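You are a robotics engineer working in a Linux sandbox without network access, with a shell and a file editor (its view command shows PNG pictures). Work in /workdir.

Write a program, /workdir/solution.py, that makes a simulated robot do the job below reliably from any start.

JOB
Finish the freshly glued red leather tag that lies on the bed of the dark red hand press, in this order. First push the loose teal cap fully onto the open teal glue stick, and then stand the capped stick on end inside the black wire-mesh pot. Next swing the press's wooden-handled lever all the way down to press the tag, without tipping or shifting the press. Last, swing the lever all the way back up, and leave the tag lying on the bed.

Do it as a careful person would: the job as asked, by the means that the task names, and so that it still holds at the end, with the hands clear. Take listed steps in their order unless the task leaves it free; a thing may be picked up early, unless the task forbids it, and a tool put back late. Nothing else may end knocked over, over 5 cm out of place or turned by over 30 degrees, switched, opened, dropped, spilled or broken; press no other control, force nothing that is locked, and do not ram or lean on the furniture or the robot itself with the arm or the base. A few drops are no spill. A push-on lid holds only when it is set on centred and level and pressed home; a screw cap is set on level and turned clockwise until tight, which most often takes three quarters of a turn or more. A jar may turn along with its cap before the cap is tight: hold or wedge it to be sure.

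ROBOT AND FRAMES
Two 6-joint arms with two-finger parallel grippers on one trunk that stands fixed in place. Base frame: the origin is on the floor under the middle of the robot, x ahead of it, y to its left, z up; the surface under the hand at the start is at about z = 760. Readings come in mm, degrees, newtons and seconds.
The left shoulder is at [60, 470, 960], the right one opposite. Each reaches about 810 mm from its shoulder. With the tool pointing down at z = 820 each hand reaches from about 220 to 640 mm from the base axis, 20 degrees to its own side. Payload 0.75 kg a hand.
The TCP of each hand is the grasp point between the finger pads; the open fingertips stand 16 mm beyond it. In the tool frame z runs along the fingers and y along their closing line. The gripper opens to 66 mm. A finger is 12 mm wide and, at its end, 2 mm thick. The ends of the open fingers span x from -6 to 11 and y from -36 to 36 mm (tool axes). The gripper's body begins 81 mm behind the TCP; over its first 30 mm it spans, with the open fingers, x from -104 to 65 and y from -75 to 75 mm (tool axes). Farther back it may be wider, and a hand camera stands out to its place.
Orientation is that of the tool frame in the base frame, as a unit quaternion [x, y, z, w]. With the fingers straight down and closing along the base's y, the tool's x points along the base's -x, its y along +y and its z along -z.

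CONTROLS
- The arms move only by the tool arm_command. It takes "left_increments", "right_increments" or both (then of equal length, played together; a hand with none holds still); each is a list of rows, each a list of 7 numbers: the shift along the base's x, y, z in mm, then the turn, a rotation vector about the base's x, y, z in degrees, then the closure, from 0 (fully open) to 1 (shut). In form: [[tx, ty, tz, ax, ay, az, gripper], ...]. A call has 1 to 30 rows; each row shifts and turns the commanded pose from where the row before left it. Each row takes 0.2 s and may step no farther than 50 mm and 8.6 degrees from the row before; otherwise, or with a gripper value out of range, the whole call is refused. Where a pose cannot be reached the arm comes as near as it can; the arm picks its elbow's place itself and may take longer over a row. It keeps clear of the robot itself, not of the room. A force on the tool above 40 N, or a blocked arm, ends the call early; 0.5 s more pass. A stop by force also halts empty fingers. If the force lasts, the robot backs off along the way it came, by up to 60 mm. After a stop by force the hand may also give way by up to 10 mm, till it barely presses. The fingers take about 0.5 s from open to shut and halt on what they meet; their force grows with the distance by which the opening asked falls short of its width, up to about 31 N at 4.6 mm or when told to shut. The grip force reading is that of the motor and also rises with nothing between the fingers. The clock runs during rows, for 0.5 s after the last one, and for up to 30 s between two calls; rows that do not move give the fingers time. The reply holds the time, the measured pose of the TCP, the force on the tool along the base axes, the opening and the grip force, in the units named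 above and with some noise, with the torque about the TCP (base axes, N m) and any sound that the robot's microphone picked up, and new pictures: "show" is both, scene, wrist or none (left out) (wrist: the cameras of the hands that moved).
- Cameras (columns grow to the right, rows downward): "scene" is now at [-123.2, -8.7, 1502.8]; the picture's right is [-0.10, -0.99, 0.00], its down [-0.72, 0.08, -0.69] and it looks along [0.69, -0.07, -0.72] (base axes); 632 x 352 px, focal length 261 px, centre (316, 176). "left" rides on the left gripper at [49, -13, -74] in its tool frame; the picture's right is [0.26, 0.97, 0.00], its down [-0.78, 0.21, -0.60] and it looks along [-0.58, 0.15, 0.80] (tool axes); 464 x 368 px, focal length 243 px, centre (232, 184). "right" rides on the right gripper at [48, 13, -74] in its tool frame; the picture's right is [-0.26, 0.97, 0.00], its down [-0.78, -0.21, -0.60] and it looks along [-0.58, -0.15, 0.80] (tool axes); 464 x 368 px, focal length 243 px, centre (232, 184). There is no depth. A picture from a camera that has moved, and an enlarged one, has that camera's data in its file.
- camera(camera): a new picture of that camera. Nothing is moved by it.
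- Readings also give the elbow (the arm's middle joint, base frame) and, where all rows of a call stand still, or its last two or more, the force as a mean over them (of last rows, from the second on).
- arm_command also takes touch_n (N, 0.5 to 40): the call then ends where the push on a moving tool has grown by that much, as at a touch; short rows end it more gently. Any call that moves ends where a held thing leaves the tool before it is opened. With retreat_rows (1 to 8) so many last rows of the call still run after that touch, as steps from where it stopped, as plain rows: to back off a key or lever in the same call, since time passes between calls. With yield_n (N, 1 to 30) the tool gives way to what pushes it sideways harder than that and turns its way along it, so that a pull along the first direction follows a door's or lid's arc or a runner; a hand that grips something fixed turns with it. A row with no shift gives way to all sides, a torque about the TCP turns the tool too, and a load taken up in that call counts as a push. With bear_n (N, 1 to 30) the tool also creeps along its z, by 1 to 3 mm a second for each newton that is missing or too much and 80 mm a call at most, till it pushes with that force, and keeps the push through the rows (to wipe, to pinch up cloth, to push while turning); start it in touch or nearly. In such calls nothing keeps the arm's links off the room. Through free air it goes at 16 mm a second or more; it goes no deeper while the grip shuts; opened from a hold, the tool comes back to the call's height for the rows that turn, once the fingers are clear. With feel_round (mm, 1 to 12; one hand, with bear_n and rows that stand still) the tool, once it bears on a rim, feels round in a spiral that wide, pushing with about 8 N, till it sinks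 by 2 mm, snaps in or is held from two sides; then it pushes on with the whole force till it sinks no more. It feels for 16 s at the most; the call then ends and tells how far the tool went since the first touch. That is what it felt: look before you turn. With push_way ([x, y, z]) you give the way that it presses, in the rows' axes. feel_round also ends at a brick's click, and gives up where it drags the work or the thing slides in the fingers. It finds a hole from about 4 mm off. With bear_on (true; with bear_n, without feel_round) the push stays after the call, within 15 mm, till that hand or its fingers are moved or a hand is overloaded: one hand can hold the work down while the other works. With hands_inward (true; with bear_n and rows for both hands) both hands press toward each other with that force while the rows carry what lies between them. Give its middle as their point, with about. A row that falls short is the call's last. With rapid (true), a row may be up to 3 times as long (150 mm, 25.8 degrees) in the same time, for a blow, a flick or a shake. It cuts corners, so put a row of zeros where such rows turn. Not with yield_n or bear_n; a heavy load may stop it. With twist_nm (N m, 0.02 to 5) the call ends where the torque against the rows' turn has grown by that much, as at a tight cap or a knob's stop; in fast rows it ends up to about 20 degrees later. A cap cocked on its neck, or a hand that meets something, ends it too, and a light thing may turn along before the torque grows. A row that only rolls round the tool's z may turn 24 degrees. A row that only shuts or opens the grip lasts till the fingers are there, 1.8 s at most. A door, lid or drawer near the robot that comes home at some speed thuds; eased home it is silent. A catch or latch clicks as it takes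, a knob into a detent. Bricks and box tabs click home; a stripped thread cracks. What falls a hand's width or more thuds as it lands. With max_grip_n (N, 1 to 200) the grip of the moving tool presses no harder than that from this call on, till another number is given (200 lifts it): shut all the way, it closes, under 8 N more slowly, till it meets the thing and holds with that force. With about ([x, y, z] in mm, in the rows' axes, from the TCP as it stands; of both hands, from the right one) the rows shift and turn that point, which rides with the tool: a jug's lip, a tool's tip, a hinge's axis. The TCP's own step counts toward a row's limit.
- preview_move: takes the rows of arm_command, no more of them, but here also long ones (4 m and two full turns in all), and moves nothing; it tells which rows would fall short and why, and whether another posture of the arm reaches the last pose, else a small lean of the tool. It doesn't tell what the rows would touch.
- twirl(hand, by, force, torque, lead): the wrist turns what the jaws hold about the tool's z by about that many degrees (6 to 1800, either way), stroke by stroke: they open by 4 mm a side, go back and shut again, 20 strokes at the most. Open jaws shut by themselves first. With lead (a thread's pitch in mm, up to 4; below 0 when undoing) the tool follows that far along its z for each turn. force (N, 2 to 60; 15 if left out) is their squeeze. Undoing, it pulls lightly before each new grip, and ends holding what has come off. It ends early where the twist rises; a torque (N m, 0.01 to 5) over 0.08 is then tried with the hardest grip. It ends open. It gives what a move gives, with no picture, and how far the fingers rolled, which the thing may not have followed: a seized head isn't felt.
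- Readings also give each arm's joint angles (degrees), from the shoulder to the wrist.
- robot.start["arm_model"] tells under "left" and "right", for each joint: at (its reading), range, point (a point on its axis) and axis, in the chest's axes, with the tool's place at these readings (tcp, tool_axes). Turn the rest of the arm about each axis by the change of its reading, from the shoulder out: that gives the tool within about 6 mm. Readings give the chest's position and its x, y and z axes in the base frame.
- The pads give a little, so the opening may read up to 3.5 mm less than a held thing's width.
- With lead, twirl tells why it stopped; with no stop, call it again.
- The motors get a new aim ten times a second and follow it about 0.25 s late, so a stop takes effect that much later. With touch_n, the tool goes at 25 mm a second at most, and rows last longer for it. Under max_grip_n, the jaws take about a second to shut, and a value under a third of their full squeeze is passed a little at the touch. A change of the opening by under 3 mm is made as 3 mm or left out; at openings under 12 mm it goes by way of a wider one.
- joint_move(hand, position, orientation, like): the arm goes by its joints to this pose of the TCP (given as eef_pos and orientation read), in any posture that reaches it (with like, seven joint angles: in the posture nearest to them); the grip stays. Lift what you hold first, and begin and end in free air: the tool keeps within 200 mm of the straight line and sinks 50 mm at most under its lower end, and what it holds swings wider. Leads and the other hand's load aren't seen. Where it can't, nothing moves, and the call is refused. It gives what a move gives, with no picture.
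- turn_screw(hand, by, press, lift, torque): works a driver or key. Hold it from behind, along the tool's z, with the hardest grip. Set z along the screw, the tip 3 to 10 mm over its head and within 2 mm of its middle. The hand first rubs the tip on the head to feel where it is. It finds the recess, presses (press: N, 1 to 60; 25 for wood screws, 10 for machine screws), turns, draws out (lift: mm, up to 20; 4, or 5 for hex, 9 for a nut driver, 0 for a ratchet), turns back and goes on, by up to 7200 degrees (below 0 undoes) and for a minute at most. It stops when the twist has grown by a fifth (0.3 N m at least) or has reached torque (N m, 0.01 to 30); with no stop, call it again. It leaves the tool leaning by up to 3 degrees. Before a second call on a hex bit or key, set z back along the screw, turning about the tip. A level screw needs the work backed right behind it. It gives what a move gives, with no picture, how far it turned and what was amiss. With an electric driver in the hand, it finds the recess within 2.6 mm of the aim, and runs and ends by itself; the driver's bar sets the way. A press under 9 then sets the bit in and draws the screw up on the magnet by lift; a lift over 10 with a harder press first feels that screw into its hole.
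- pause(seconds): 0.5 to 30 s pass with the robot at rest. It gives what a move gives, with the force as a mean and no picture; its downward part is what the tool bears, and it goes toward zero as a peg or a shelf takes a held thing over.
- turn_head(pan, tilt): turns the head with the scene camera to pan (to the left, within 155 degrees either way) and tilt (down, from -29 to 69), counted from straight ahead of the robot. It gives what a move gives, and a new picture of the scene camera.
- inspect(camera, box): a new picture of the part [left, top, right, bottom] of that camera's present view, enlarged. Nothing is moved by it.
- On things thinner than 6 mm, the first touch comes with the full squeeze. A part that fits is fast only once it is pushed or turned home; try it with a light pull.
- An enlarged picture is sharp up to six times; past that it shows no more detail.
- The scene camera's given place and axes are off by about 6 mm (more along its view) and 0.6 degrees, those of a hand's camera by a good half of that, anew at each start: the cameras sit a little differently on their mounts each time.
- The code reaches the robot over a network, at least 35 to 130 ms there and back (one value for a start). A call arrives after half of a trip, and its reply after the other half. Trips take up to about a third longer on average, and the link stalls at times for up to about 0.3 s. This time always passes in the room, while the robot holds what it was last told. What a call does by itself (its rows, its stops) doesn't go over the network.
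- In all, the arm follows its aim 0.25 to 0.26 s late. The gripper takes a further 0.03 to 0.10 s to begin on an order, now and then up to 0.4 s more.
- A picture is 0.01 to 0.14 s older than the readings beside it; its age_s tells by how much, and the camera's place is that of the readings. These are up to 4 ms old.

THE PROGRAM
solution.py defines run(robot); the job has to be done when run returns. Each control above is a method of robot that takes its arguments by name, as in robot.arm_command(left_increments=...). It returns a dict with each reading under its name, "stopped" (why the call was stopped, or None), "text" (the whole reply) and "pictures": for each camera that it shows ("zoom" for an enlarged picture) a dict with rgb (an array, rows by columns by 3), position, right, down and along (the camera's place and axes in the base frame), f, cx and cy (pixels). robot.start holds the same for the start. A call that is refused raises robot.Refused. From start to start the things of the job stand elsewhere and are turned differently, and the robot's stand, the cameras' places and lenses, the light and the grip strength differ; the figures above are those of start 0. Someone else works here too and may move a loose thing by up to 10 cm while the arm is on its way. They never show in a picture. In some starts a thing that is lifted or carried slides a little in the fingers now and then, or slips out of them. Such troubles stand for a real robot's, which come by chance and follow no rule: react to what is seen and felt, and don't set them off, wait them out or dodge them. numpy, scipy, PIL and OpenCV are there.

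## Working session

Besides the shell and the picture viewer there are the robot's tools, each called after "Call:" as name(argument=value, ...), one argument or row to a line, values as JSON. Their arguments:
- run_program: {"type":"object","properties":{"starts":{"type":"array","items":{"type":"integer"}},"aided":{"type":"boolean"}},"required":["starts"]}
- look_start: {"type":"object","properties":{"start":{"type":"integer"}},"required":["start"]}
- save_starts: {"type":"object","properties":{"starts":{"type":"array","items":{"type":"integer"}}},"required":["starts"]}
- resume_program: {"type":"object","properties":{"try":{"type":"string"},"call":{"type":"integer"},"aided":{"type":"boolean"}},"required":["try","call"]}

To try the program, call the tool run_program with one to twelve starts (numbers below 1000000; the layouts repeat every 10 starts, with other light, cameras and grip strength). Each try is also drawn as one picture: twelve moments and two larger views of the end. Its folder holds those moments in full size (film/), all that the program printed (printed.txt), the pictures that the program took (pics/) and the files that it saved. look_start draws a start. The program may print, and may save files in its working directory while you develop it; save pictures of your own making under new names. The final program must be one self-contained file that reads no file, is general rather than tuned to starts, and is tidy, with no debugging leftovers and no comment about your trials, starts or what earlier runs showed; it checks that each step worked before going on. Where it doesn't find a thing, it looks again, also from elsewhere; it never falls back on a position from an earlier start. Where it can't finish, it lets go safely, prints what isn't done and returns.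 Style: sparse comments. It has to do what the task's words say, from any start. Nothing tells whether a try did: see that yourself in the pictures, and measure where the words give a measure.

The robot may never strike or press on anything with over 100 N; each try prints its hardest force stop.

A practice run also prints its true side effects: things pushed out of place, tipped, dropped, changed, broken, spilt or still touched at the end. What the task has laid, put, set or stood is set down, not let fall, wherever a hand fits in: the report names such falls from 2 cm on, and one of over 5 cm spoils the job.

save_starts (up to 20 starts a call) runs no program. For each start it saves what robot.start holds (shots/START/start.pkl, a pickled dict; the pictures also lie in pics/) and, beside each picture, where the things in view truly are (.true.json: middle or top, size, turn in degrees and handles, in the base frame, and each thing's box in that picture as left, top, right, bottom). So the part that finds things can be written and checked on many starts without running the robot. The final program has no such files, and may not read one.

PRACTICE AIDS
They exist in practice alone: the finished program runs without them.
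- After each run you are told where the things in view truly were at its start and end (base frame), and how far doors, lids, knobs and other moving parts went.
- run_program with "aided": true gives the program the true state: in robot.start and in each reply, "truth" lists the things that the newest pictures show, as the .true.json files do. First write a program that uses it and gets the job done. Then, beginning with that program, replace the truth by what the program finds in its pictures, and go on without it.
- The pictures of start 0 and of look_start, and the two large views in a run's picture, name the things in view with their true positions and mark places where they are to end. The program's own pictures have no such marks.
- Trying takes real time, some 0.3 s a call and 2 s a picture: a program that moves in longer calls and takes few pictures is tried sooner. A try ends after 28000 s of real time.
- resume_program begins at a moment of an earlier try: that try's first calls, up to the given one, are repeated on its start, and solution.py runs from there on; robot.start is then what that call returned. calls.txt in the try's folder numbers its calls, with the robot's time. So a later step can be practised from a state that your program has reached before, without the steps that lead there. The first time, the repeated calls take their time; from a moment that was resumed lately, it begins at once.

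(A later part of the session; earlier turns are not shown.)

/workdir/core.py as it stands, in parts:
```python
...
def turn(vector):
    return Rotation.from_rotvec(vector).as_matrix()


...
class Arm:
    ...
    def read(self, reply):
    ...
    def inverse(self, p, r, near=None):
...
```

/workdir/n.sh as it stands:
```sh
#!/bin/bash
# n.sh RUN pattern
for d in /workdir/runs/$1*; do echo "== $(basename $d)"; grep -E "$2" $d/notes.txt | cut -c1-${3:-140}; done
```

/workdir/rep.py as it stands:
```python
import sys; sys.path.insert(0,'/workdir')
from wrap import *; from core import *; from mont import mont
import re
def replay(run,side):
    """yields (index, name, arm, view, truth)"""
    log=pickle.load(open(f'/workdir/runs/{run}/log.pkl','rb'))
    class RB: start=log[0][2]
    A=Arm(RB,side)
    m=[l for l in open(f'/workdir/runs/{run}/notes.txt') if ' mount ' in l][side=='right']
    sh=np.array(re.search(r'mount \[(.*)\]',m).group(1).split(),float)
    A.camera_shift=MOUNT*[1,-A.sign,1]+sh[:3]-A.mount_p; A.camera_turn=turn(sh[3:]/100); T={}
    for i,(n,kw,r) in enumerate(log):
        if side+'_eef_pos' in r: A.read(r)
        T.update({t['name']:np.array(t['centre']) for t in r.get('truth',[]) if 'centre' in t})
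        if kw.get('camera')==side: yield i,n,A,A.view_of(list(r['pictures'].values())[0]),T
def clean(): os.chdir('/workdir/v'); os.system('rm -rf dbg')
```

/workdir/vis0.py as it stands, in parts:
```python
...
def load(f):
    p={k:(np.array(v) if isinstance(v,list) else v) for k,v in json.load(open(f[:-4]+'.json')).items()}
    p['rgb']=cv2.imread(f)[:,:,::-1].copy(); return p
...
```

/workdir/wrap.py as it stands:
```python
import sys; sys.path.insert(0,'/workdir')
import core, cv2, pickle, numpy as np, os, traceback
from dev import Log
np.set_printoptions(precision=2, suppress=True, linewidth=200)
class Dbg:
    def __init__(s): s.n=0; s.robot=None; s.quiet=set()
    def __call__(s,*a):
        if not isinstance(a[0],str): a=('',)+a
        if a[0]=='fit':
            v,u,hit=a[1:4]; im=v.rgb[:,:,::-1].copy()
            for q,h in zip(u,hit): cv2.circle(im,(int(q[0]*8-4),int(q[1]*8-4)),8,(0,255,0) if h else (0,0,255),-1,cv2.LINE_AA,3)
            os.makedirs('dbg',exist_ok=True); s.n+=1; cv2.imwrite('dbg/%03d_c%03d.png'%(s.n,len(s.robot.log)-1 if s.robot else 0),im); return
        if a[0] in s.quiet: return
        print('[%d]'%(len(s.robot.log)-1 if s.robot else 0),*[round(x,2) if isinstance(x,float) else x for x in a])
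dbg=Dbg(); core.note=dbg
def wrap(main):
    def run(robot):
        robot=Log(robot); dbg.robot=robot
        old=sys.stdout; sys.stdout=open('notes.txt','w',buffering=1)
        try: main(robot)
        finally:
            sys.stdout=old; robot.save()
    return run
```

Call:
run_program(
  starts=[20,21,23,25,27,28],
  aided=true,
)

```text
start 20: the program ran to its end; ended at 613 s after 615 calls; force stops 0; side effects: none; picture: runs/021_start20/film.png
truly, at the start (base frame, mm): glue stick middle [470.0, -64.0, 797.0], turned 147.0 degrees; tool pot middle [571.0, -29.0, 809.0], turned 40.0 degrees; press lever middle [491.0, 100.0, 902.0], turned to -48.0 degrees (shut -48.0, open 1.0); glue cap middle [430.0, -150.0, 770.0], turned -90.0 degrees; red leather blank middle [498.0, 100.0, 791.0], turned -90.0 degrees; embossing press middle [467.0, 100.0, 792.0], turned -90.0 degrees; torn envelope middle [547.0, -190.0, 782.0], turned -90.0 degrees; purple gem jar middle [542.0, -247.0, 782.0], turned -90.0 degrees; topaz gem jar middle [562.0, -247.0, 782.0], turned -90.0 degrees; amber gem jar middle [582.0, -247.0, 782.0], turned -90.0 degrees; ribbon slide middle [557.0, -302.0, 763.0], turned -90.0 degrees; mauve gem jar middle [602.0, -247.0, 782.0], turned -90.0 degrees; gold star snap box middle [557.0, -355.0, 773.0], turned -91.0 degrees; bead organiser middle [601.0, -300.0, 787.0], turned -90.0 degrees; gilding wax lid middle [600.0, 330.0, 778.0], turned -90.0 degrees; seed bead bag middle [634.0, -188.0, 788.0], turned -90.0 degrees
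truly, at the end (base frame, mm): tool pot middle [571.0, -29.0, 809.0], turned 40.0 degrees; press lever middle [491.0, 100.0, 902.0], turned to -48.0 degrees (shut -48.0, open 1.0); microfibre cloth middle [387.0, 483.0, 763.0], its own corners [[265.0, 609.0, 763.0], [260.0, 370.0, 764.0], [502.0, 363.0, 763.0], [506.0, 602.0, 763.0]], 100% lying open; eyelet pot lid middle [549.0, -411.0, 788.0], turned -90.0 degrees
truly, parts that move: press lever turns from -48 (shut) to 1 (open) degrees: -48 at the start, -48 to -48 on the way, -48 at the end; organiser lid turns from 0 (shut) to 144 (open) degrees: 144.1 at the start, 144.1 to 144.1 on the way, 144.1 at the end; red setter grip slides from 0 (shut) to 40 (open) mm: -0 at the start, -0 to -0 on the way, -0 at the end; teal setter grip slides from 0 (shut) to 40 (open) mm: -0 at the start, -0 to -0 on the way, -0 at the end

start 21: the program crashed; ended at 396 s after 487 calls; force stops 1, the hardest at 40 N; side effects: none; picture: runs/021_start21/film.png
truly, at the start (base frame, mm): glue stick middle [336.0, -11.0, 797.0], turned -54.0 degrees; tool pot middle [524.0, -69.0, 809.0], turned -160.0 degrees; press lever middle [491.0, 100.0, 902.0], turned to -48.0 degrees (shut -48.0, open 1.0); red leather blank middle [498.0, 100.0, 791.0], turned -90.0 degrees; embossing press middle [467.0, 100.0, 792.0], turned -90.0 degrees; glue cap middle [430.0, -150.0, 770.0], turned -90.0 degrees
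truly, at the end (base frame, mm): glue stick middle [436.0, -139.0, 797.0], turned -62.0 degrees; tool pot middle [524.0, -69.0, 809.0], turned -160.0 degrees; press lever middle [491.0, 100.0, 902.0], turned to -48.0 degrees (shut -48.0, open 1.0); glue cap middle [436.0, -139.0, 829.0], turned -85.0 degrees; microfibre cloth middle [387.0, 483.0, 763.0], its own corners [[265.0, 609.0, 763.0], [260.0, 370.0, 764.0], [502.0, 363.0, 763.0], [506.0, 601.0, 763.0]], 100% lying open; eyelet pot lid middle [549.0, -411.0, 788.0], turned -90.0 degrees; purple gem jar middle [542.0, -247.0, 782.0], turned -90.0 degrees; gold star snap box middle [557.0, -355.0, 773.0], turned -91.0 degrees; ribbon slide middle [557.0, -302.0, 763.0], turned -90.0 degrees; topaz gem jar middle [562.0, -247.0, 782.0], turned -90.0 degrees; torn envelope middle [547.0, -190.0, 782.0], turned -90.0 degrees
truly, parts that move: press lever turns from -48 (shut) to 1 (open) degrees: -48 at the start, -48 to -48 on the way, -48 at the end; teal setter grip slides from 0 (shut) to 40 (open) mm: -0 at the start, -0 to -0 on the way, -0 at the end
Traceback (most recent call last):
  File "/workdir/wrap.py", line 20, in run
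    try: main(robot)
         ~~~~^^^^^^^
  File "/workdir/core.py", line 1214, in run
    job.left_to_do()[0][0]()
    ~~~~~~~~~~~~~~~~~~~~~~^^
  File "/workdir/core.py", line 1035, in cap_stick
    places = [([self.cap.point(6), self.cap.point(70)], 50), (tips(self.stick), 20)]
                ^^^^^^^^^^^^^^
AttributeError: 'NoneType' object has no attribute 'point'

start 23: the program ran to its end; ended at 712 s after 873 calls; force stops 0; side effects: none; picture: runs/021_start23/film.png
truly, at the start (base frame, mm): glue stick middle [465.0, -86.0, 797.0], turned 156.0 degrees; tool pot middle [589.0, -89.0, 809.0], turned -29.0 degrees; press lever middle [491.0, 100.0, 902.0], turned to -48.0 degrees (shut -48.0, open 1.0); glue cap middle [430.0, -150.0, 770.0], turned -90.0 degrees; red leather blank middle [498.0, 100.0, 791.0], turned -90.0 degrees; embossing press middle [467.0, 100.0, 792.0], turned -90.0 degrees; torn envelope middle [547.0, -190.0, 782.0], turned -90.0 degrees; purple gem jar middle [542.0, -247.0, 782.0], turned -90.0 degrees; topaz gem jar middle [562.0, -247.0, 782.0], turned -90.0 degrees
truly, at the end (base frame, mm): glue stick middle [601.0, -81.0, 801.0], turned 149.0 degrees; tool pot middle [589.0, -89.0, 809.0], turned -29.0 degrees; press lever middle [491.0, 100.0, 902.0], turned to -48.0 degrees (shut -48.0, open 1.0); microfibre cloth middle [387.0, 483.0, 763.0], its own corners [[265.0, 609.0, 763.0], [260.0, 370.0, 764.0], [502.0, 363.0, 763.0], [506.0, 602.0, 763.0]], 100% lying open; eyelet pot lid middle [549.0, -411.0, 788.0], turned -90.0 degrees
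truly, parts that move: press lever turns from -48 (shut) to 1 (open) degrees: -48 at the start, -48 to -48 on the way, -48 at the end; teal setter grip slides from 0 (shut) to 40 (open) mm: -0 at the start, -0 to -0 on the way, -0 at the end; organiser lid turns from 0 (shut) to 144 (open) degrees: 144.1 at the start, 144.1 to 144.1 on the way, 144.1 at the end; red setter grip slides from 0 (shut) to 40 (open) mm: -0 at the start, -0 to -0 on the way, -0 at the end

start 25: the program ran to its end; ended at 472 s after 439 calls; force stops 34, the hardest at 50 N; side effects: organiser lid was changed; picture: runs/021_start25/film.png
truly, at the start (base frame, mm): glue stick middle [356.0, 16.0, 797.0], turned -97.0 degrees; tool pot middle [534.0, 11.0, 809.0], turned 151.0 degrees; press lever middle [541.0, 150.0, 902.0], turned to -48.0 degrees (shut -48.0, open 1.0); glue cap middle [480.0, -100.0, 770.0], turned -90.0 degrees; red leather blank middle [548.0, 150.0, 791.0], turned -90.0 degrees; embossing press middle [517.0, 150.0, 792.0], turned -90.0 degrees; torn envelope middle [597.0, -140.0, 782.0], turned -90.0 degrees
truly, at the end (base frame, mm): glue stick middle [374.0, 47.0, 770.0], turned -30.0 degrees; tool pot middle [534.0, 11.0, 809.0], turned 151.0 degrees; press lever middle [541.0, 150.0, 902.0], turned to -48.0 degrees (shut -48.0, open 1.0); glue cap middle [489.0, -103.0, 770.0], turned -130.0 degrees; amber gem jar middle [623.0, -181.0, 782.0], turned -96.0 degrees; gold star snap box middle [583.0, -297.0, 773.0], turned -96.0 degrees; mauve gem jar middle [643.0, -183.0, 782.0], turned -96.0 degrees; bead organiser middle [633.0, -246.0, 787.0], turned -96.0 degrees; rose gem jar middle [663.0, -185.0, 782.0],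 turned -96.0 degrees; leaf charm packet middle [667.0, -137.0, 768.0], turned -96.0 degrees; seed bead bag middle [676.0, -137.0, 788.0], turned -96.0 degrees; navy gem jar middle [683.0, -187.0, 782.0], turned -96.0 degrees; bronze flower snap box middle [659.0, -304.0, 773.0], turned -95.0 degrees; pewter flower snap box middle [625.0, -358.0, 773.0], turned -96.0 degrees; dark bead bag middle [703.0, -195.0, 784.0], turned -96.0 degrees; black star snap box middle [689.0, -307.0, 790.0], turned -96.0 degrees
truly, parts that move: press lever turns from -48 (shut) to 1 (open) degrees: -48 at the start, -48 to -48 on the way, -48 at the end; organiser lid turns from 0 (shut) to 144 (open) degrees: 144.1 at the start, 144.1 to 190 on the way, 190 at the end; teal setter grip slides from 0 (shut) to 40 (open) mm: -0 at the start, -0 to -0 on the way, -0 at the end; red setter grip slides from 0 (shut) to 40 (open) mm: -0 at the start, -0 to -0 on the way, -0 at the end

start 27: the program crashed; ended at 98 s after 103 calls; force stops 1, the hardest at 40 N; side effects: none; picture: runs/021_start27/film.png
truly, at the start (base frame, mm): glue stick middle [309.0, -57.0, 797.0], turned -66.0 degrees; tool pot middle [649.0, 154.0, 809.0], turned -123.0 degrees; press lever middle [491.0, 200.0, 902.0], turned to -48.0 degrees (shut -48.0, open 1.0); red leather blank middle [498.0, 200.0, 791.0], turned -90.0 degrees; embossing press middle [467.0, 200.0, 792.0], turned -90.0 degrees; glue cap middle [430.0, -50.0, 770.0], turned -90.0 degrees; torn envelope middle [547.0, -90.0, 782.0], turned -90.0 degrees; purple gem jar middle [542.0, -147.0, 782.0], turned -90.0 degrees; gilding wax lid middle [600.0, 430.0, 778.0], turned -90.0 degrees; topaz gem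 jar middle [562.0, -147.0, 782.0], turned -90.0 degrees
truly, at the end (base frame, mm): glue stick middle [465.0, -54.0, 770.0], turned -65.0 degrees; tool pot middle [649.0, 154.0, 809.0], turned -123.0 degrees; press lever middle [491.0, 200.0, 902.0], turned to -48.0 degrees (shut -48.0, open 1.0); red leather blank middle [498.0, 200.0, 791.0], turned -90.0 degrees; embossing press middle [467.0, 200.0, 792.0], turned -90.0 degrees; eyelet pot lid middle [549.0, -311.0, 788.0], turned -90.0 degrees; microfibre cloth middle [387.0, 583.0, 763.0], its own corners [[265.0, 709.0, 763.0], [260.0, 470.0, 764.0], [502.0, 463.0, 763.0], [506.0, 702.0, 763.0]], 100% lying open; gold star snap box middle [557.0, -255.0, 773.0], turned -91.0 degrees
truly, parts that move: press lever turns from -48 (shut) to 1 (open) degrees: -48 at the start, -48 to -48 on the way, -48 at the end; teal setter grip slides from 0 (shut) to 40 (open) mm: -0 at the start, -0 to -0 on the way, -0 at the end
Traceback (most recent call last):
  File "/workdir/wrap.py", line 20, in run
    try: main(robot)
         ~~~~^^^^^^^
  File "/workdir/core.py", line 1214, in run
    job.left_to_do()[0][0]()
    ~~~~~~~~~~~~~~~~~~~~~~^^
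  File "/workdir/core.py", line 1035, in cap_stick
    places = [([self.cap.point(6), self.cap.point(70)], 50), (tips(self.stick), 20)]
                ^^^^^^^^^^^^^^
AttributeError: 'NoneType' object has no attribute 'point'

start 28: the program ran to its end; ended at 404 s after 469 calls; force stops 0; side effects: none; picture: runs/021_start28/film.png
truly, at the start (base frame, mm): glue stick middle [353.0, -113.0, 797.0], turned 70.0 degrees; tool pot middle [454.0, -46.0, 809.0], turned 67.0 degrees; press lever middle [491.0, 100.0, 902.0], turned to -48.0 degrees (shut -48.0, open 1.0); glue cap middle [430.0, -150.0, 770.0], turned -90.0 degrees; torn envelope middle [547.0, -190.0, 782.0], turned -90.0 degrees; red leather blank middle [498.0, 100.0, 791.0], turned -90.0 degrees; embossing press middle [467.0, 100.0, 792.0], turned -90.0 degrees; purple gem jar middle [542.0, -247.0, 782.0], turned -90.0 degrees; topaz gem jar middle [562.0, -247.0, 782.0], turned -90.0 degrees; amber gem jar middle [582.0, -247.0, 782.0], turned -90.0 degrees; ribbon slide middle [557.0, -302.0, 763.0], turned -90.0 degrees; mauve gem jar middle [602.0, -247.0, 782.0], turned -90.0 degrees; gold star snap box middle [557.0, -355.0, 773.0], turned -91.0 degrees; bead organiser middle [601.0, -300.0, 787.0], turned -90.0 degrees; rose gem jar middle [622.0, -247.0, 782.0], turned -90.0 degrees; seed bead bag middle [634.0, -188.0, 788.0], turned -90.0 degrees
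truly, at the end (base frame, mm): glue stick middle [357.0, -102.0, 797.0], turned 68.0 degrees; tool pot middle [454.0, -46.0, 809.0], turned 67.0 degrees; press lever middle [491.0, 100.0, 902.0], turned to -48.0 degrees (shut -48.0, open 1.0); glue cap middle [421.0, -149.0, 770.0], turned -94.0 degrees; purple gem jar middle [542.0, -247.0, 782.0], turned -90.0 degrees; topaz gem jar middle [562.0, -247.0, 782.0], turned -90.0 degrees; amber gem jar middle [582.0, -247.0, 782.0], turned -90.0 degrees; ribbon slide middle [557.0, -302.0, 763.0], turned -90.0 degrees; mauve gem jar middle [602.0, -247.0, 782.0], turned -90.0 degrees; seed bead bag middle [634.0, -188.0, 788.0], turned -90.0 degrees; bead organiser middle [601.0, -300.0, 787.0], turned -90.0 degrees; gold star snap box middle [557.0, -355.0, 773.0], turned -91.0 degrees; red leather blank middle [498.0, 100.0, 791.0], turned -90.0 degrees; embossing press middle [467.0, 100.0, 792.0], turned -90.0 degrees; teal setter grip middle [705.0, -235.0, 833.0], slid to -0.0 (shut 0.0, open 40.0); beaded wire middle [624.0, -301.0, 765.0], turned -90.0 degrees
truly, parts that move: press lever turns from -48 (shut) to 1 (open) degrees: -48 at the start, -48 to -48 on the way, -48 at the end; teal setter grip slides from 0 (shut) to 40 (open) mm: -0 at the start, -0 to -0 on the way, -0 at the end
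```

```bash
cd /workdir; wc -l src/*; ./n.sh 021 'Trying|Not done|Done|survey|hold|stopped' 150 | cut -c1-170 | awk '{c[$2 $3 $4 $5]++; if (c[$2 $3 $4 $5]<=14) print}' | head -120
```

```text
  237 src/a_base.py
  267 src/b_see.py
  225 src/c_arm.py
   99 src/d_plan.py
  390 src/e_job.py
 1218 total
== 021_start20
[8] survey open stick [ 424.64 -149.65  760.  ] [463.38 -63.24 760.  ] [564.89 -27.86 760.  ] [544.78 101.07 760.  ]
[8] hold right 12 [41.28578906702517, 45.2248632668193]
Trying again: the stick is not under the cap.
[72] survey open stick [ 422.56 -150.78  760.  ] [463.38 -63.24 760.  ] [564.98 -27.78 760.  ] [544.84 101.11 760.  ]
[72] hold right 12 [41.34804890077275, 45.2248632668193]
[216] survey capped stick None [473.69 -55.3  760.  ] [565.1  -27.74 760.  ] [544.84 101.11 760.  ]
[216] hold right 35 [45.0561191899354, 41.19494687021471]
[282] survey None [593.51 -17.32 760.  ] None [564.94 -27.81 760.  ] [544.81 101.18 760.  ]
[288] survey None [593.51 -17.32 760.  ] None [564.94 -27.81 760.  ] [544.81 101.18 760.  ]
[293] survey None [593.51 -17.32 760.  ] None [564.94 -27.81 760.  ] [544.81 101.18 760.  ]
[297] survey None [593.51 -17.32 760.  ] None [564.94 -27.81 760.  ] [544.81 101.18 760.  ]
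[300] survey None [593.51 -17.32 760.  ] None [564.94 -27.81 760.  ] [544.81 101.18 760.  ]
[303] survey None [593.51 -17.32 760.  ] None [564.94 -27.81 760.  ] [544.81 101.18 760.  ]
[306] survey None [593.51 -17.32 760.  ] None [564.94 -27.81 760.  ] [544.81 101.18 760.  ]
[310] survey None [593.51 -17.32 760.  ] None [564.94 -27.81 760.  ] [544.81 101.18 760.  ]
[312] survey None [593.51 -17.32 760.  ] None [564.94 -27.81 760.  ] [544.81 101.18 760.  ]
Trying again: not all things of the job are in sight.
[318] survey None None None [564.98 -27.83 760.  ] [544.87 101.18 760.  ]
[322] survey None [604.34 -14.1  770.  ] None [564.98 -27.83 760.  ] [544.87 101.18 760.  ]
[327] survey None [604.34 -14.1  770.  ] None [564.98 -27.83 760.  ] [544.87 101.18 760.  ]
[331] survey None [604.34 -14.1  770.  ] None [564.98 -27.83 760.  ] [544.87 101.18 760.  ]
[333] survey None [604.34 -14.1  770.  ] None [564.98 -27.83 760.  ] [544.87 101.18 760.  ]
[336] survey None [ 895.2 -239.6  760. ] None [564.98 -27.83 760.  ] [544.87 101.18 760.  ]
[341] survey None [ 895.2 -239.6  760. ] None [564.98 -27.83 760.  ] [544.87 101.18 760.  ]
[345] survey None [ 895.2 -239.6  760. ] None [564.98 -27.83 760.  ] [544.87 101.18 760.  ]
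[348] survey None [ 895.2 -239.6  760. ] None [564.98 -27.83 760.  ] [544.87 101.18 760.  ]
Trying again: not all things of the job are in sight.
[355] survey None [593.63 -17.31 760.  ] None [565.01 -27.88 760.  ] [544.81 101.02 760.  ]
[358] survey None [593.63 -17.31 760.  ] None [565.01 -27.88 760.  ] [544.81 101.02 760.  ]
[363] survey None [593.63 -17.31 760.  ] None [565.01 -27.88 760.  ] [544.81 101.02 760.  ]
[367] survey None [593.63 -17.31 760.  ] None [565.01 -27.88 760.  ] [544.81 101.02 760.  ]
[370] survey None [593.63 -17.31 760.  ] None [565.01 -27.88 760.  ] [544.81 101.02 760.  ]
[373] survey None [593.63 -17.31 760.  ] None [565.01 -27.88 760.  ] [544.81 101.02 760.  ]
[378] survey None [593.63 -17.31 760.  ] None [565.01 -27.88 760.  ] [544.81 101.02 760.  ]
[382] survey None [593.63 -17.31 760.  ] None [565.01 -27.88 760.  ] [544.81 101.02 760.  ]
[385] survey None [593.63 -17.31 760.  ] None [565.01 -27.88 760.  ] [544.81 101.02 760.  ]
Trying again: not all things of the job are in sight.
[392] survey None [593.24 -17.64 760.  ] None [564.83 -27.81 760.  ] [544.56 101.21 760.  ]
[396] survey None [593.24 -17.64 760.  ] None [564.83 -27.81 760.  ] [544.56 101.21 760.  ]
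[401] survey None [593.24 -17.64 760.  ] None [564.83 -27.81 760.  ] [544.56 101.21 760.  ]
[405] survey None [593.24 -17.64 760.  ] None [564.83 -27.81 760.  ] [544.56 101.21 760.  ]
[408] survey None [593.24 -17.64 760.  ] None [564.83 -27.81 760.  ] [544.56 101.21 760.  ]
[411] survey None [593.24 -17.64 760.  ] None [564.83 -27.81 760.  ] [544.56 101.21 760.  ]
[416] survey None [593.24 -17.64 760.  ] None [564.83 -27.81 760.  ] [544.56 101.21 760.  ]
[420] survey None [593.24 -17.64 760.  ] None [564.83 -27.81 760.  ] [544.56 101.21 760.  ]
[423] survey None [593.24 -17.64 760.  ] None [564.83 -27.81 760.  ] [544.56 101.21 760.  ]
Trying again: not all things of the job are in sight.
[430] survey None [593.42 -17.24 760.  ] None [564.94 -27.84 760.  ] [544.71 101.15 760.  ]
[435] survey None [593.42 -17.24 760.  ] None [564.94 -27.84 760.  ] [544.71 101.15 760.  ]
[440] survey None [593.42 -17.24 760.  ] None [564.94 -27.84 760.  ] [544.71 101.15 760.  ]
[444] survey None [593.42 -17.24 760.  ] None [564.94 -27.84 760.  ] [544.71 101.15 760.  ]
[447] survey None [593.42 -17.24 760.  ] None [564.94 -27.84 760.  ] [544.71 101.15 760.  ]
[450] survey None [ 894.38 -239.97  760.  ] None [564.94 -27.84 760.  ] [544.71 101.15 760.  ]
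[455] survey None [ 894.38 -239.97  760.  ] None [564.94 -27.84 760.  ] [544.71 101.15 760.  ]
[459] survey None [ 894.38 -239.97  760.  ] None [564.94 -27.84 760.  ] [544.71 101.15 760.  ]
[463] survey None [ 894.38 -239.97  760.  ] None [564.94 -27.84 760.  ] [544.71 101.15 760.  ]
Trying again: not all things of the job are in sight.
[469] survey None None None [564.93 -27.85 760.  ] [544.36 101.05 760.  ]
[473] survey None [604.41 -14.1  770.  ] None [564.93 -27.85 760.  ] [544.36 101.05 760.  ]
[478] survey None [604.41 -14.1  770.  ] None [564.93 -27.85 760.  ] [544.36 101.05 760.  ]
[482] survey None [604.41 -14.1  770.  ] None [564.93 -27.85 760.  ] [544.36 101.05 760.  ]
[485] survey None [604.41 -14.1  770.  ] None [564.93 -27.85 760.  ] [544.36 101.05 760.  ]
[488] survey None [ 895.08 -239.8   760.  ] None [564.93 -27.85 760.  ] [544.36 101.05 760.  ]
[493] survey None [ 895.08 -239.8   760.  ] None [564.93 -27.85 760.  ] [544.36 101.05 760.  ]
[497] survey None [ 895.08 -239.8   760.  ] None [564.93 -27.85 760.  ] [544.36 101.05 760.  ]
[500] survey None [ 895.08 -239.8   760.  ] None [564.93 -27.85 760.  ] [544.36 101.05 760.  ]
Trying again: not all things of the job are in sight.
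[507] survey None [593.13 -17.62 760.  ] None [564.99 -27.89 760.  ] [544.66 101.04 760.  ]
[511] survey None [593.13 -17.62 760.  ] None [564.99 -27.89 760.  ] [544.66 101.04 760.  ]
[515] survey None [593.13 -17.62 760.  ] None [564.99 -27.89 760.  ] [544.66 101.04 760.  ]
[519] survey None [593.13 -17.62 760.  ] None [564.99 -27.89 760.  ] [544.66 101.04 760.  ]
[522] survey None [593.13 -17.62 760.  ] None [564.99 -27.89 760.  ] [544.66 101.04 760.  ]
[525] survey None [593.13 -17.62 760.  ] None [564.99 -27.89 760.  ] [544.66 101.04 760.  ]
[529] survey None [593.13 -17.62 760.  ] None [564.99 -27.89 760.  ] [544.66 101.04 760.  ]
[533] survey None [593.13 -17.62 760.  ] None [564.99 -27.89 760.  ] [544.66 101.04 760.  ]
[537] survey None [593.13 -17.62 760.  ] None [564.99 -27.89 760.  ] [544.66 101.04 760.  ]
Trying again: not all things of the job are in sight.
[544] survey None [593.2  -17.27 760.  ] None [564.96 -27.69 760.  ] [544.6  101.22 760.  ]
[548] survey None [604.09 -12.23 770.  ] None [564.96 -27.69 760.  ] [544.6  101.22 760.  ]
[553] survey None [604.09 -12.23 770.  ] None [564.96 -27.69 760.  ] [544.6  101.22 760.  ]
[557] survey None [604.09 -12.23 770.  ] None [564.96 -27.69 760.  ] [544.6  101.22 760.  ]
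[560] survey None [604.09 -12.23 770.  ] None [564.96 -27.69 760.  ] [544.6  101.22 760.  ]
[563] survey None [ 894.13 -239.8   760.  ] None [564.96 -27.69 760.  ] [544.6  101.22 760.  ]
[568] survey None [ 894.13 -239.8   760.  ] None [564.96 -27.69 760.  ] [544.6  101.22 760.  ]
[572] survey None [ 894.13 -239.8   760.  ] None [564.96 -27.69 760.  ] [544.6  101.22 760.  ]
[575] survey None [ 894.13 -239.8   760.  ] None [564.96 -27.69 760.  ] [544.6  101.22 760.  ]
Trying again: not all things of the job are in sight.
[582] survey None [593.35 -17.45 760.  ] None [564.84 -27.76 760.  ] [544.62 101.21 760.  ]
[586] survey None [593.35 -17.45 760.  ] None [564.84 -27.76 760.  ] [544.62 101.21 760.  ]
[591] survey None [593.35 -17.45 760.  ] None [564.84 -27.76 760.  ] [544.62 101.21 760.  ]
[595] survey None [593.35 -17.45 760.  ] None [564.84 -27.76 760.  ] [544.62 101.21 760.  ]
[598] survey None [593.35 -17.45 760.  ] None [564.84 -27.76 760.  ] [544.62 101.21 760.  ]
[601] survey None [ 896.05 -240.46  760.  ] None [564.84 -27.76 760.  ] [544.62 101.21 760.  ]
[606] survey None [ 896.05 -240.46  760.  ] None [564.84 -27.76 760.  ] [544.62 101.21 760.  ]
[610] survey None [ 896.05 -240.46  760.  ] None [564.84 -27.76 760.  ] [544.62 101.21 760.  ]
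[614] survey None [ 896.05 -240.46  760.  ] None [564.84 -27.76 760.  ] [544.62 101.21 760.  ]
Trying again: not all things of the job are in sight.
Not done: the cap is not on the glue stick; the glue stick does not stand in the pot; the lever has not been swung down and up.
== 021_start21
[8] survey open stick [ 439.39 -146.42  760.  ] [343.44  -6.63 760.  ] [533.76 -64.38 760.  ] [560.44 104.84 760.  ]
[8] hold right 12 [40.44436366729352, 58.531592751974415]
Trying again: the cap does not go on.
[253] survey open stick [ 438.96 -146.38  760.  ] [337.87 -11.27 760.  ] [533.73 -64.39 760.  ] [560.42 104.88 760.  ]
[253] hold right 12 [40.4806575494286, 58.78114207034535]
Trying again: the open stick is not where it was seen.
[311] survey open stick [ 441.16 -145.26  760.  ] [337.87 -11.27 760.  ] [533.75 -64.37 760.  ] [560.39 104.88 760.  ]
[311] hold right 12 [30.413956112842094, 58.78114207034535]
Trying again: the stick is not under the cap.
[384] survey open stick [ 439.39 -146.42  760.  ] [338.23 -11.27 760.  ] [533.74 -64.39 760.  ] [560.4  104.89 760.  ]
[384] hold right 12 [40.44436366729352, 58.74739366909113]
Trying again: the stick is not under the cap.
[469] stopped stopped in row 7 (right hand): the force on the tool passed its limit at 40 N (the readings are from after the stop); the commanded pose
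[487] survey capped stick None [ 445.   -135.28  760.  ] [533.73 -64.38 760.  ] [560.37 104.89 760.  ]
== 021_start23
[8] survey open stick [ 425.45 -152.72  760.  ] [458.05 -89.37 760.  ] [580.48 -92.2  760.  ] [543.45  94.06 760.  ]
[8] hold right 12 [40.9644552673502, 43.718585502587445]
Trying again: the cap does not go on.
[230] survey open stick [ 426.75 -154.7   760.  ] [462.22 -86.66 760.  ] [580.49 -92.22 760.  ] [543.34  93.98 760.  ]
[230] hold right 12 [40.68638244238788, 43.623806343190054]
```

```bash
cd /workdir && grep -vE "identify|survey|route|press|\] pot" runs/021_start20/notes.txt | sed -n 1,125p | cut -c1-130
```

```text
[1] mount [ 3.7  -2.19 -1.53 -0.15  0.17 -0.03] 1.0
[2] mount [ 2.78 -3.44  1.26  0.27 -0.18  0.52] 0.98
[8] hold right 12 [41.28578906702517, 45.2248632668193]
[10] blob [21.17 46.04 46.76] 0.66
[10] blob [ -0.22 -14.37   6.41] 0.19
[11] track cap [ 426.94 -162.46  758.34] [3.03 3.36] [1.   0.89 1.   1.  ]
[13] track cap [ 429.58 -158.6   759.03] [2.8  3.52] [1.   0.94 1.   0.94]
[13] grasp 50 [-5.02  0.78 48.89]
[17] track cap [ 429.96 -156.55  758.82] [2.95 3.4 ] [1.   1.   1.   0.94]
[17] grasp 20 [-0.22  0.41 20.79]
[21] track cap [ 430.57 -155.34  759.16] [2.95 3.33] [0.96 1.   0.89 0.72]
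[21] grasp 0 [-0.31 -0.06  0.17]
[22] gap 18.8
[24] track cap [ 430.75 -155.38  788.32] [4.04 4.3 ] [0.28 0.94 1.   0.94]
[26] track cap [444.84 -46.64 874.09] [ 0.82 -0.27] [0.28 0.88 1.   1.  ]
[27] blob [  2.76 -15.79   6.65] 0.18
[28] track open stick [468.11 -78.27 759.09] [1.42 3.16] [0.93 1.   0.43 1.   0.67 0.9 ]
[31] track cap [472.25 -73.18 856.69] [1.23 3.4 ] [0.28 1.   1.   1.  ]
[32] track open stick [469.97 -75.81 759.24] [1.42 3.02] [0.93 1.   0.14 1.   0.83 0.  ]
[38] rel 82.45 [0.83 0.67] 0.29 0.08 0.96 [1.42 3.02] 0.8
Trying again: the stick is not under the cap.
[44] down 0.31 -0.26 3.3
[45] down 1.02 -0.9 3.2
[46] down 2.32 -0.2 4.3
[47] down 3.27 0.34 2.8
[48] down 3.36 -0.01 3.7
[49] down 4.58 0.93 4.2
[50] down 5.3 0.58 4.7
[51] down 7.43 -0.12 4.7
[52] down 9.96 3.04 -1.4
[53] down 10.37 -0.59 2.3
[54] down 16.75 1.33 5.1
[55] down 17.79 2.61 5.1
[56] down 17.75 3.21 9.6
[57] down 17.75 3.7 10.1
[58] down 17.85 4.37 11.0
[72] hold right 12 [41.34804890077275, 45.2248632668193]
[74] blob [25.35 48.97 44.46] 0.61
[74] blob [  0.73 -14.23   5.1 ] 0.14
[75] track cap [ 425.02 -163.88  758.71] [2.86 3.46] [1.   0.89 1.   0.94]
[77] track cap [ 427.44 -159.69  759.05] [2.87 3.53] [1.   0.94 1.   0.94]
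[77] grasp 50 [-5.14  0.94 49.09]
[81] track cap [ 427.93 -157.96  758.92] [2.91 3.45] [1.   1.   1.   0.94]
[81] grasp 20 [-0.88  0.42 19.58]
[85] track cap [ 428.65 -156.7   759.  ] [2.96 3.4 ] [0.92 1.   1.   0.89]
[85] grasp 0 [-1.69  0.99 -0.72]
[86] gap 18.8
[88] track cap [ 428.55 -157.2   789.21] [4.22 4.1 ] [0.14 0.83 1.   1.  ]
[90] track cap [450.14 -42.28 873.95] [-0.18 -0.17] [0.14 0.89 1.   1.  ]
[91] blob [  3.01 -15.28   6.02] 0.44
[92] track open stick [468.28 -77.88 759.13] [1.41 3.1 ] [0.9  1.   0.29 1.   0.5  0.9 ]
[95] track cap [470.82 -70.6  855.38] [1.72 3.01] [0.14 0.89 1.   1.  ]
[96] track open stick [469.61 -75.72 758.82] [1.42 3.04] [0.93 1.   0.29 1.   0.83 0.67]
[102] rel 80.64 [-0.02 -0.32] 0.1 0.86 0.96 [1.47 3.02] -4.2
[108] rel 77.67 [ 0.78 -1.39] 0.11 0.86 0.92 [1.47 3.02] 4.8
[114] rel 77.86 [-0.2   0.02] 0.26 0.86 0.92 [1.43 3.  ] 3.9
[115] rel 77.65 [-0.13  0.04] 0.25 0.86 0.91 [1.39 3.01] 3.9
[117] rel 75.53 [1.14 1.26] 0.4 0.86 0.94 [1.39 3.03] -0.9
[117] push 0.8 []
[119] rel 73.63 [-0.1   0.17] 0.92 0.86 0.94 [1.41 3.07] 3.3
[119] push 0.28 []
[121] rel 71.28 [0.63 0.77] 1.1 0.86 0.96 [1.41 3.15] -0.6
[121] push 0.95 []
[123] rel 66.64 [0.69 0.22] 0.72 0.88 0.95 [1.   2.72] -0.8
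[123] push -0.41 []
[125] rel 66.73 [0.62 0.17] 0.43 0.88 0.91 [0.96 3.09] 6.4
[125] push 2.02 []
[127] rel 66.55 [0.68 0.29] 0.46 0.89 0.93 [0.95 3.07] 2.9
[127] push 4.45 []
[129] rel 66.63 [0.64 0.41] 0.53 0.89 0.93 [1.08 3.51] 7.5
[129] push 6.8 []
[131] rel 66.44 [0.78 0.74] 0.68 0.88 0.96 [1.05 3.66] 6.6
[131] push 9.01 []
[133] rel 66.21 [0.85 0.97] 0.96 0.88 0.94 [0.96 3.37] 8.0
[133] push 10.34 []
[135] rel 66.35 [0.76 0.96] 0.96 0.88 0.96 [0.97 3.35] 10.9
[135] push 11.75 []
[137] rel 66.09 [0.85 1.03] 1.86 0.88 0.98 [1.31 3.69] 9.4
[137] push 12.75 []
[139] rel 66.42 [0.81 1.07] 1.02 0.89 0.98 [1.7 4.7] 8.0
[139] push 16.32 []
[144] rel 82.29 [0.64 3.75] 1.69 0.86 0.96 [1.39 2.97] -3.4
[150] rel 78.5 [ 0.56 -0.1 ] 0.38 0.86 0.98 [1.49 2.9 ] -5.1
[151] rel 78.6 [ 0.62 -0.01] 0.39 0.87 0.96 [1.49 2.88] -5.1
[153] rel 80.76 [1.23 0.62] 0.45 0.86 0.96 [1.5  2.95] 1.2
[153] push 4.65 []
[155] rel 79.76 [0.9  0.61] 0.41 0.86 0.94 [1.49 2.91] 5.4
[155] push 5.01 []
[157] rel 76.19 [ 0.15 -0.54] 0.86 0.88 0.98 [1.45 2.96] 1.6
[157] push 2.6 []
[159] rel 75.22 [2.   2.01] 0.76 0.86 0.94 [1.45 2.89] 1.4
[159] push 4.45 []
[161] rel 74.82 [1.41 2.38] 0.7 0.86 0.94 [1.42 2.94] 4.1
[161] push 6.91 []
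[163] rel 73.59 [0.92 2.08] 1.68 0.86 0.92 [0.83 2.41] 7.6
[163] push 8.5 []
[165] rel 73.37 [1.06 2.16] 3.69 0.86 0.98 [-0.42  1.45] 8.0
[165] push 10.4 []
[167] rel 73.8 [1.07 2.08] 1.95 0.86 0.96 [0.36 1.45] 4.4
[167] push 14.28 []
[174] rel 83.33 [-0.59 -1.36] 1.44 0.88 0.91 [1.65 2.82] -2.5
[180] rel 77.11 [0.35 0.57] 0.17 0.54 0.91 [1.65 2.82] -2.2
[181] rel 76.68 [0.2  0.09] 0.18 0.88 0.96 [1.57 2.91] -2.2
[183] rel 75.24 [ 0.13 -0.06] 0.1 0.88 0.94 [1.57 2.91] 0.5
[183] push 2.11 []
[185] rel 72.81 [-0.03 -0.23] 0.23 0.89 0.96 [1.54 2.93] 3.0
[185] push 2.35 []
[187] rel 69.18 [0.68 0.5 ] 0.53 0.88 0.94 [1.59 2.97] 0.1
[187] push 1.84 []
[189] rel 66.57 [-0.16  0.14] 1.59 0.88 0.94 [1.09 2.62] 1.7
[189] push 0.89 []
[191] rel 62.81 [-0.42 -0.29] 1.17 0.95 0.96 [2.46 3.27] -1.7
[191] push 1.1 []
[193] rel 60.81 [-0.44 -0.29] 0.97 1.0 0.94 [2.21 3.59] 1.9
[193] push 2.03 []
[195] rel 60.88 [-0.48 -0.31] 1.7 1.0 0.94 [2.62 4.01] 5.2
[195] push 4.75 []
[197] rel 60.74 [-0.44 -0.22] 3.41 1.0 0.92 [3.7  5.04] 6.7
[197] push 7.44 []
[199] rel 59.98 [-0.05  0.03] 6.88 1.0 0.89 [6.04 7.26] 6.4
[199] push 10.05 []
[201] rel 59.67 [0.15 0.23] 6.91 1.0 0.96 [5.94 7.13] 9.7
[201] push 12.37 []
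[203] rel 58.83 [0.4  0.39] 6.63 1.0 0.94 [5.66 6.94] 10.9
[203] push 13.69 []
```

```bash
cd /workdir && cat > v/t2.py <<'E'
from rep import *
run,a,b=sys.argv[1],int(sys.argv[2]),int(sys.argv[3])
log=pickle.load(open(f'/workdir/runs/{run}/log.pkl','rb'))
class RB: start=log[0][2]
A=Arm(RB,'right'); p,r=A.p.copy(),A.r.copy(); lq=lc=None
for i,(n,kw,rep) in enumerate(log[:b]):
    if 'right_increments' in kw:
        for row in kw['right_increments']: p=p+row[:3]; r=turn(np.radians(row[3:6]))@r
        A.read(rep); q=np.degrees(A.inverse(A.p,A.r)); c=np.degrees(A.inverse(p,r))
        if i>=a: print(i,len(kw['right_increments']),'dcmd',c-lc,'dq',q-lq,'err',(c-q)[:4])
        lq,lc=q,c
print(log[b-2][2]['text'][:900])
E
python3 v/t2.py 021_start20 103 125;python3 v/t2.py 021_start20 145 162 | head -14
```

```text
103 1 dcmd [ 0.15  2.29 -0.97 -0.04  0.33  0.09] dq [-0.01  0.11 -0.25 -0.28  0.13  0.19] err [ 0.37  1.25 -2.7  -0.78]
104 1 dcmd [ 0.26  0.27 -0.21  0.    0.01 -0.  ] dq [ 0.2   0.23 -0.08  0.02 -0.05  0.09] err [ 0.42  1.29 -2.83 -0.81]
105 1 dcmd [-0.29 -0.12 -0.02 -0.   -0.    0.  ] dq [ 0.07 -0.01 -0.    0.1  -0.03  0.03] err [ 0.06  1.18 -2.86 -0.91]
106 1 dcmd [-0.17 -0.01  0.03 -0.   -0.    0.  ] dq [-0.12 -0.    0.02  0.07 -0.17 -0.03] err [ 0.    1.16 -2.85 -0.99]
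107 1 dcmd [-0.08 -0.14  0.66  0.   -0.01  0.  ] dq [-0.3   0.09  0.07  0.08  0.19 -0.33] err [ 0.23  0.93 -2.25 -1.06]
109 1 dcmd [ 0.45 -0.56 -0.95 -0.09  0.14  0.08] dq [ 0.15  0.07 -0.32 -0.08  0.14  0.27] err [ 0.53  0.3  -2.89 -1.08]
110 1 dcmd [ 0.04  0.74  0.37  0.01  0.   -0.  ] dq [ 0.2  -0.18  0.22 -0.17 -0.1  -0.11] err [ 0.37  1.22 -2.74 -0.9 ]
111 1 dcmd [-0.31  0.2  -0.46 -0.    0.01  0.  ] dq [-0.1   0.15 -0.29  0.18  0.2  -0.16] err [ 0.16  1.27 -2.9  -1.08]
112 1 dcmd [-0.02 -0.09  0.07 -0.   -0.    0.  ] dq [-0.    0.01  0.02 -0.13 -0.24  0.4 ] err [ 0.15  1.17 -2.86 -0.96]
113 1 dcmd [ 0.12 -0.21  0.76  0.   -0.01 -0.  ] dq [-0.01 -0.09  0.4  -0.02 -0.05  0.  ] err [ 0.28  1.06 -2.49 -0.93]
116 1 dcmd [ 0.    0.94 -1.32  0.02  0.37 -0.06] dq [ 0.03  0.85 -1.18 -0.01  0.59 -0.09] err [ 0.25  1.15 -2.64 -0.9 ]
118 1 dcmd [0.02 0.07 0.74 0.03 0.16 0.08] dq [-0.04  0.1   0.17  0.08  0.21 -0.02] err [ 0.31  1.12 -2.07 -0.96]
120 1 dcmd [-0.07  0.66 -1.35 -0.07  0.39  0.07] dq [ 0.01  0.63 -0.82 -0.02  0.44  0.01] err [ 0.23  1.14 -2.59 -1.01]
122 1 dcmd [ 0.04 -2.72  2.97 -0.1  -2.69  0.13] dq [-0.03 -0.59  2.26 -0.13 -2.51  0.03] err [ 0.29 -0.98 -1.88 -0.98]
124 1 dcmd [ 0.17  2.34 -0.65 -0.01  0.54  0.07] dq [ 0.1  -0.05  0.05 -0.19 -0.06  0.27] err [ 0.37  1.41 -2.58 -0.8 ]
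2.01 times; it has an f, cx and cy of its own
145 1 dcmd [-0.41 -2.09  4.31  0.7  -4.35  0.12] dq [-0.27 -1.18  3.12  0.11 -3.38  0.35] err [-0.06 -1.7  -1.33 -0.57]
146 1 dcmd [ 0.    0.07  0.44 -0.29  0.3  -0.01] dq [-0.13 -0.21  1.03  0.05 -0.45 -0.09] err [ 0.07 -1.42 -1.91 -0.91]
147 1 dcmd [ 0.31  0.04 -0.89 -0.    0.01 -0.  ] dq [ 0.04  0.   -0.79 -0.09  0.57  0.01] err [ 0.34 -1.38 -2.01 -0.82]
148 1 dcmd [ 0.07  1.54  0.71  0.02  0.01 -0.01] dq [ 0.01 -0.07  0.46  0.04 -0.28  0.01] err [ 0.39  0.23 -1.76 -0.84]
149 1 dcmd [ 0.03 -0.65 -0.76 -0.01  0.    0.  ] dq [ 0.02  0.   -0.08  0.06 -0.07 -0.01] err [ 0.4  -0.42 -2.43 -0.92]
152 1 dcmd [ 0.02  1.42 -0.35 -0.    0.28  0.11] dq [-0.05  0.05 -0.58  0.13  0.49 -0.11] err [ 0.47  0.95 -2.2  -1.06]
154 1 dcmd [ 0.08  0.17  0.47 -0.17  0.2   0.25] dq [ 0.02 -0.13  0.35 -0.06 -0.33  0.05] err [ 0.53  1.25 -2.09 -1.17]
156 1 dcmd [-0.06  0.35 -0.41 -0.11  0.31  0.21] dq [ 0.11  0.47 -0.19 -0.41  0.38  0.3 ] err [ 0.36  1.13 -2.31 -0.88]
158 1 dcmd [ 0.17  0.63 -1.33 -0.03  0.15  0.08] dq [ 0.08  0.76 -1.23 -0.01  0.47  0.06] err [ 0.45  1.   -2.41 -0.9 ]
160 1 dcmd [-0.11 -0.2   0.99  0.02  0.1   0.07] dq [-0.   -0.08  0.22  0.18 -0.23  0.41] err [ 0.34  0.88 -1.64 -1.06]
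clock: 150.7
left_eef_pos: [258.4, 331.9, 1101.6]
left_orientation: [0.175, 0.984, 0.0, 0.001]
left_wrist_force: [-0.3, -0.1, 0.0]
```

```bash
cd /workdir && for s in 21 23 25 27 28; do echo == $s; grep -E "Trying|Done|Not done|hold|stopped" runs/021_start$s/notes.txt | cut -c1-110 | uniq | head -24; done; ls runs/021_start20/dbg | sed -n 20,30p
```

```text
== 21
[8] hold right 12 [40.44436366729352, 58.531592751974415]
Trying again: the cap does not go on.
[253] hold right 12 [40.4806575494286, 58.78114207034535]
Trying again: the open stick is not where it was seen.
[311] hold right 12 [30.413956112842094, 58.78114207034535]
Trying again: the stick is not under the cap.
[384] hold right 12 [40.44436366729352, 58.74739366909113]
Trying again: the stick is not under the cap.
[469] stopped stopped in row 7 (right hand): the force on the tool passed its limit at 40 N (the readings are 
== 23
[8] hold right 12 [40.9644552673502, 43.718585502587445]
Trying again: the cap does not go on.
[230] hold right 12 [40.68638244238788, 43.623806343190054]
Trying again: the cap does not go on.
[443] hold right 12 [40.31971959478189, 43.832059437588725]
[509] hold right 30 [43.7679537667807, 35.97905324236358]
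Trying again: not all things of the job are in sight.
Not done: the cap is not on the glue stick; the glue stick does not stand in the pot; the lever has not been s
== 25
[8] hold right 12 [41.89228774990279, 58.97077438058201]
Trying again: the open stick is not where it was seen.
[70] hold right 12 [41.86315907303384, 58.97077438058201]
Trying again: the open stick is not where it was seen.
[129] hold right 12 [42.021876582737995, 58.97077438058201]
Trying again: the open stick is not where it was seen.
[183] hold right 12 [41.9514217881356, 58.97077438058201]
Trying again: the open stick is not where it was seen.
[234] hold right 12 [42.021876582737995, 58.97077438058201]
Trying again: the open stick is not where it was seen.
[295] hold right 12 [40.66661001433313, 58.97077438058201]
[299] stopped stopped in row 16 (right hand): the force on the tool passed its limit at 40 N (the readings are
[304] stopped stopped in row 5 (right hand): the force on the tool passed its limit at 40 N (the readings are 
[306] stopped stopped in row 7 (right hand): the force on the tool passed its limit at 40 N (the readings are 
[308] stopped stopped in row 7 (right hand): the force on the tool passed its limit at 40 N (the readings are 
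[310] stopped stopped in row 7 (right hand): the force on the tool passed its limit at 40 N (the readings are 
[317] stopped stopped in row 5 (right hand): the force on the tool passed its limit at 40 N (the readings are 
Trying again: the fingers did not get round the cap.
[324] hold right 30 [40.69492749091168, 49.06447390854967]
[328] stopped stopped in row 23 (right hand): the force on the tool passed its limit at 43 N (the readings are
[332] stopped stopped in row 5 (right hand): the force on the tool passed its limit at 49 N (the readings are 
[334] stopped stopped in row 5 (right hand): the force on the tool passed its limit at 50 N (the readings are 
[336] stopped stopped in row 5 (right hand): the force on the tool passed its limit at 45 N (the readings are 
[338] stopped stopped in row 5 (right hand): the force on the tool passed its limit at 46 N (the readings are 
== 27
[8] hold right 12 [48.50000852401536, 58.99029403369378]
Trying again: the stick is not under the cap.
[82] stopped stopped in row 6 (right hand): the force on the tool passed its limit at 40 N (the readings are f
== 28
[8] hold right 12 [42.02198984287901, 52.008074587616285]
Trying again: the cap has been moved.
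[19] hold right 12 [42.02198984287901, 51.968666765554985]
Trying again: the cap does not go on.
[208] hold right 12 [32.40345211320842, 52.28089563125659]
Trying again: the stick is not under the cap.
[383] hold right 12 [32.821651795874715, 52.39466782697846]
Trying again: the cap has been moved.
[394] hold right 12 [32.821651795874715, 52.45674940901773]
Trying again: the cap has been moved.
[404] hold right 12 [32.821651795874715, 52.43327936179416]
Trying again: the cap has been moved.
[414] hold right 12 [32.821651795874715, 52.43327936179416]
Trying again: the cap has been moved.
[424] hold right 12 [32.821651795874715, 52.39466782697846]
Trying again: the cap has been moved.
[434] hold right 12 [32.821651795874715, 52.39466782697846]
Trying again: the cap has been moved.
[444] hold right 12 [32.821651795874715, 52.39466782697846]
Trying again: the cap has been moved.
[454] hold right 12 [32.821651795874715, 52.39466782697846]
Trying again: the cap has been moved.
[464] hold right 12 [32.821651795874715, 52.43327936179416]
Trying again: the cap has been moved.
020_c032.png
021_c038.png
022_c038.png
023_c070.png
024_c070.png
025_c071.png
026_c071.png
027_c071.png
028_c071.png
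029_c072.png
030_c072.png
```

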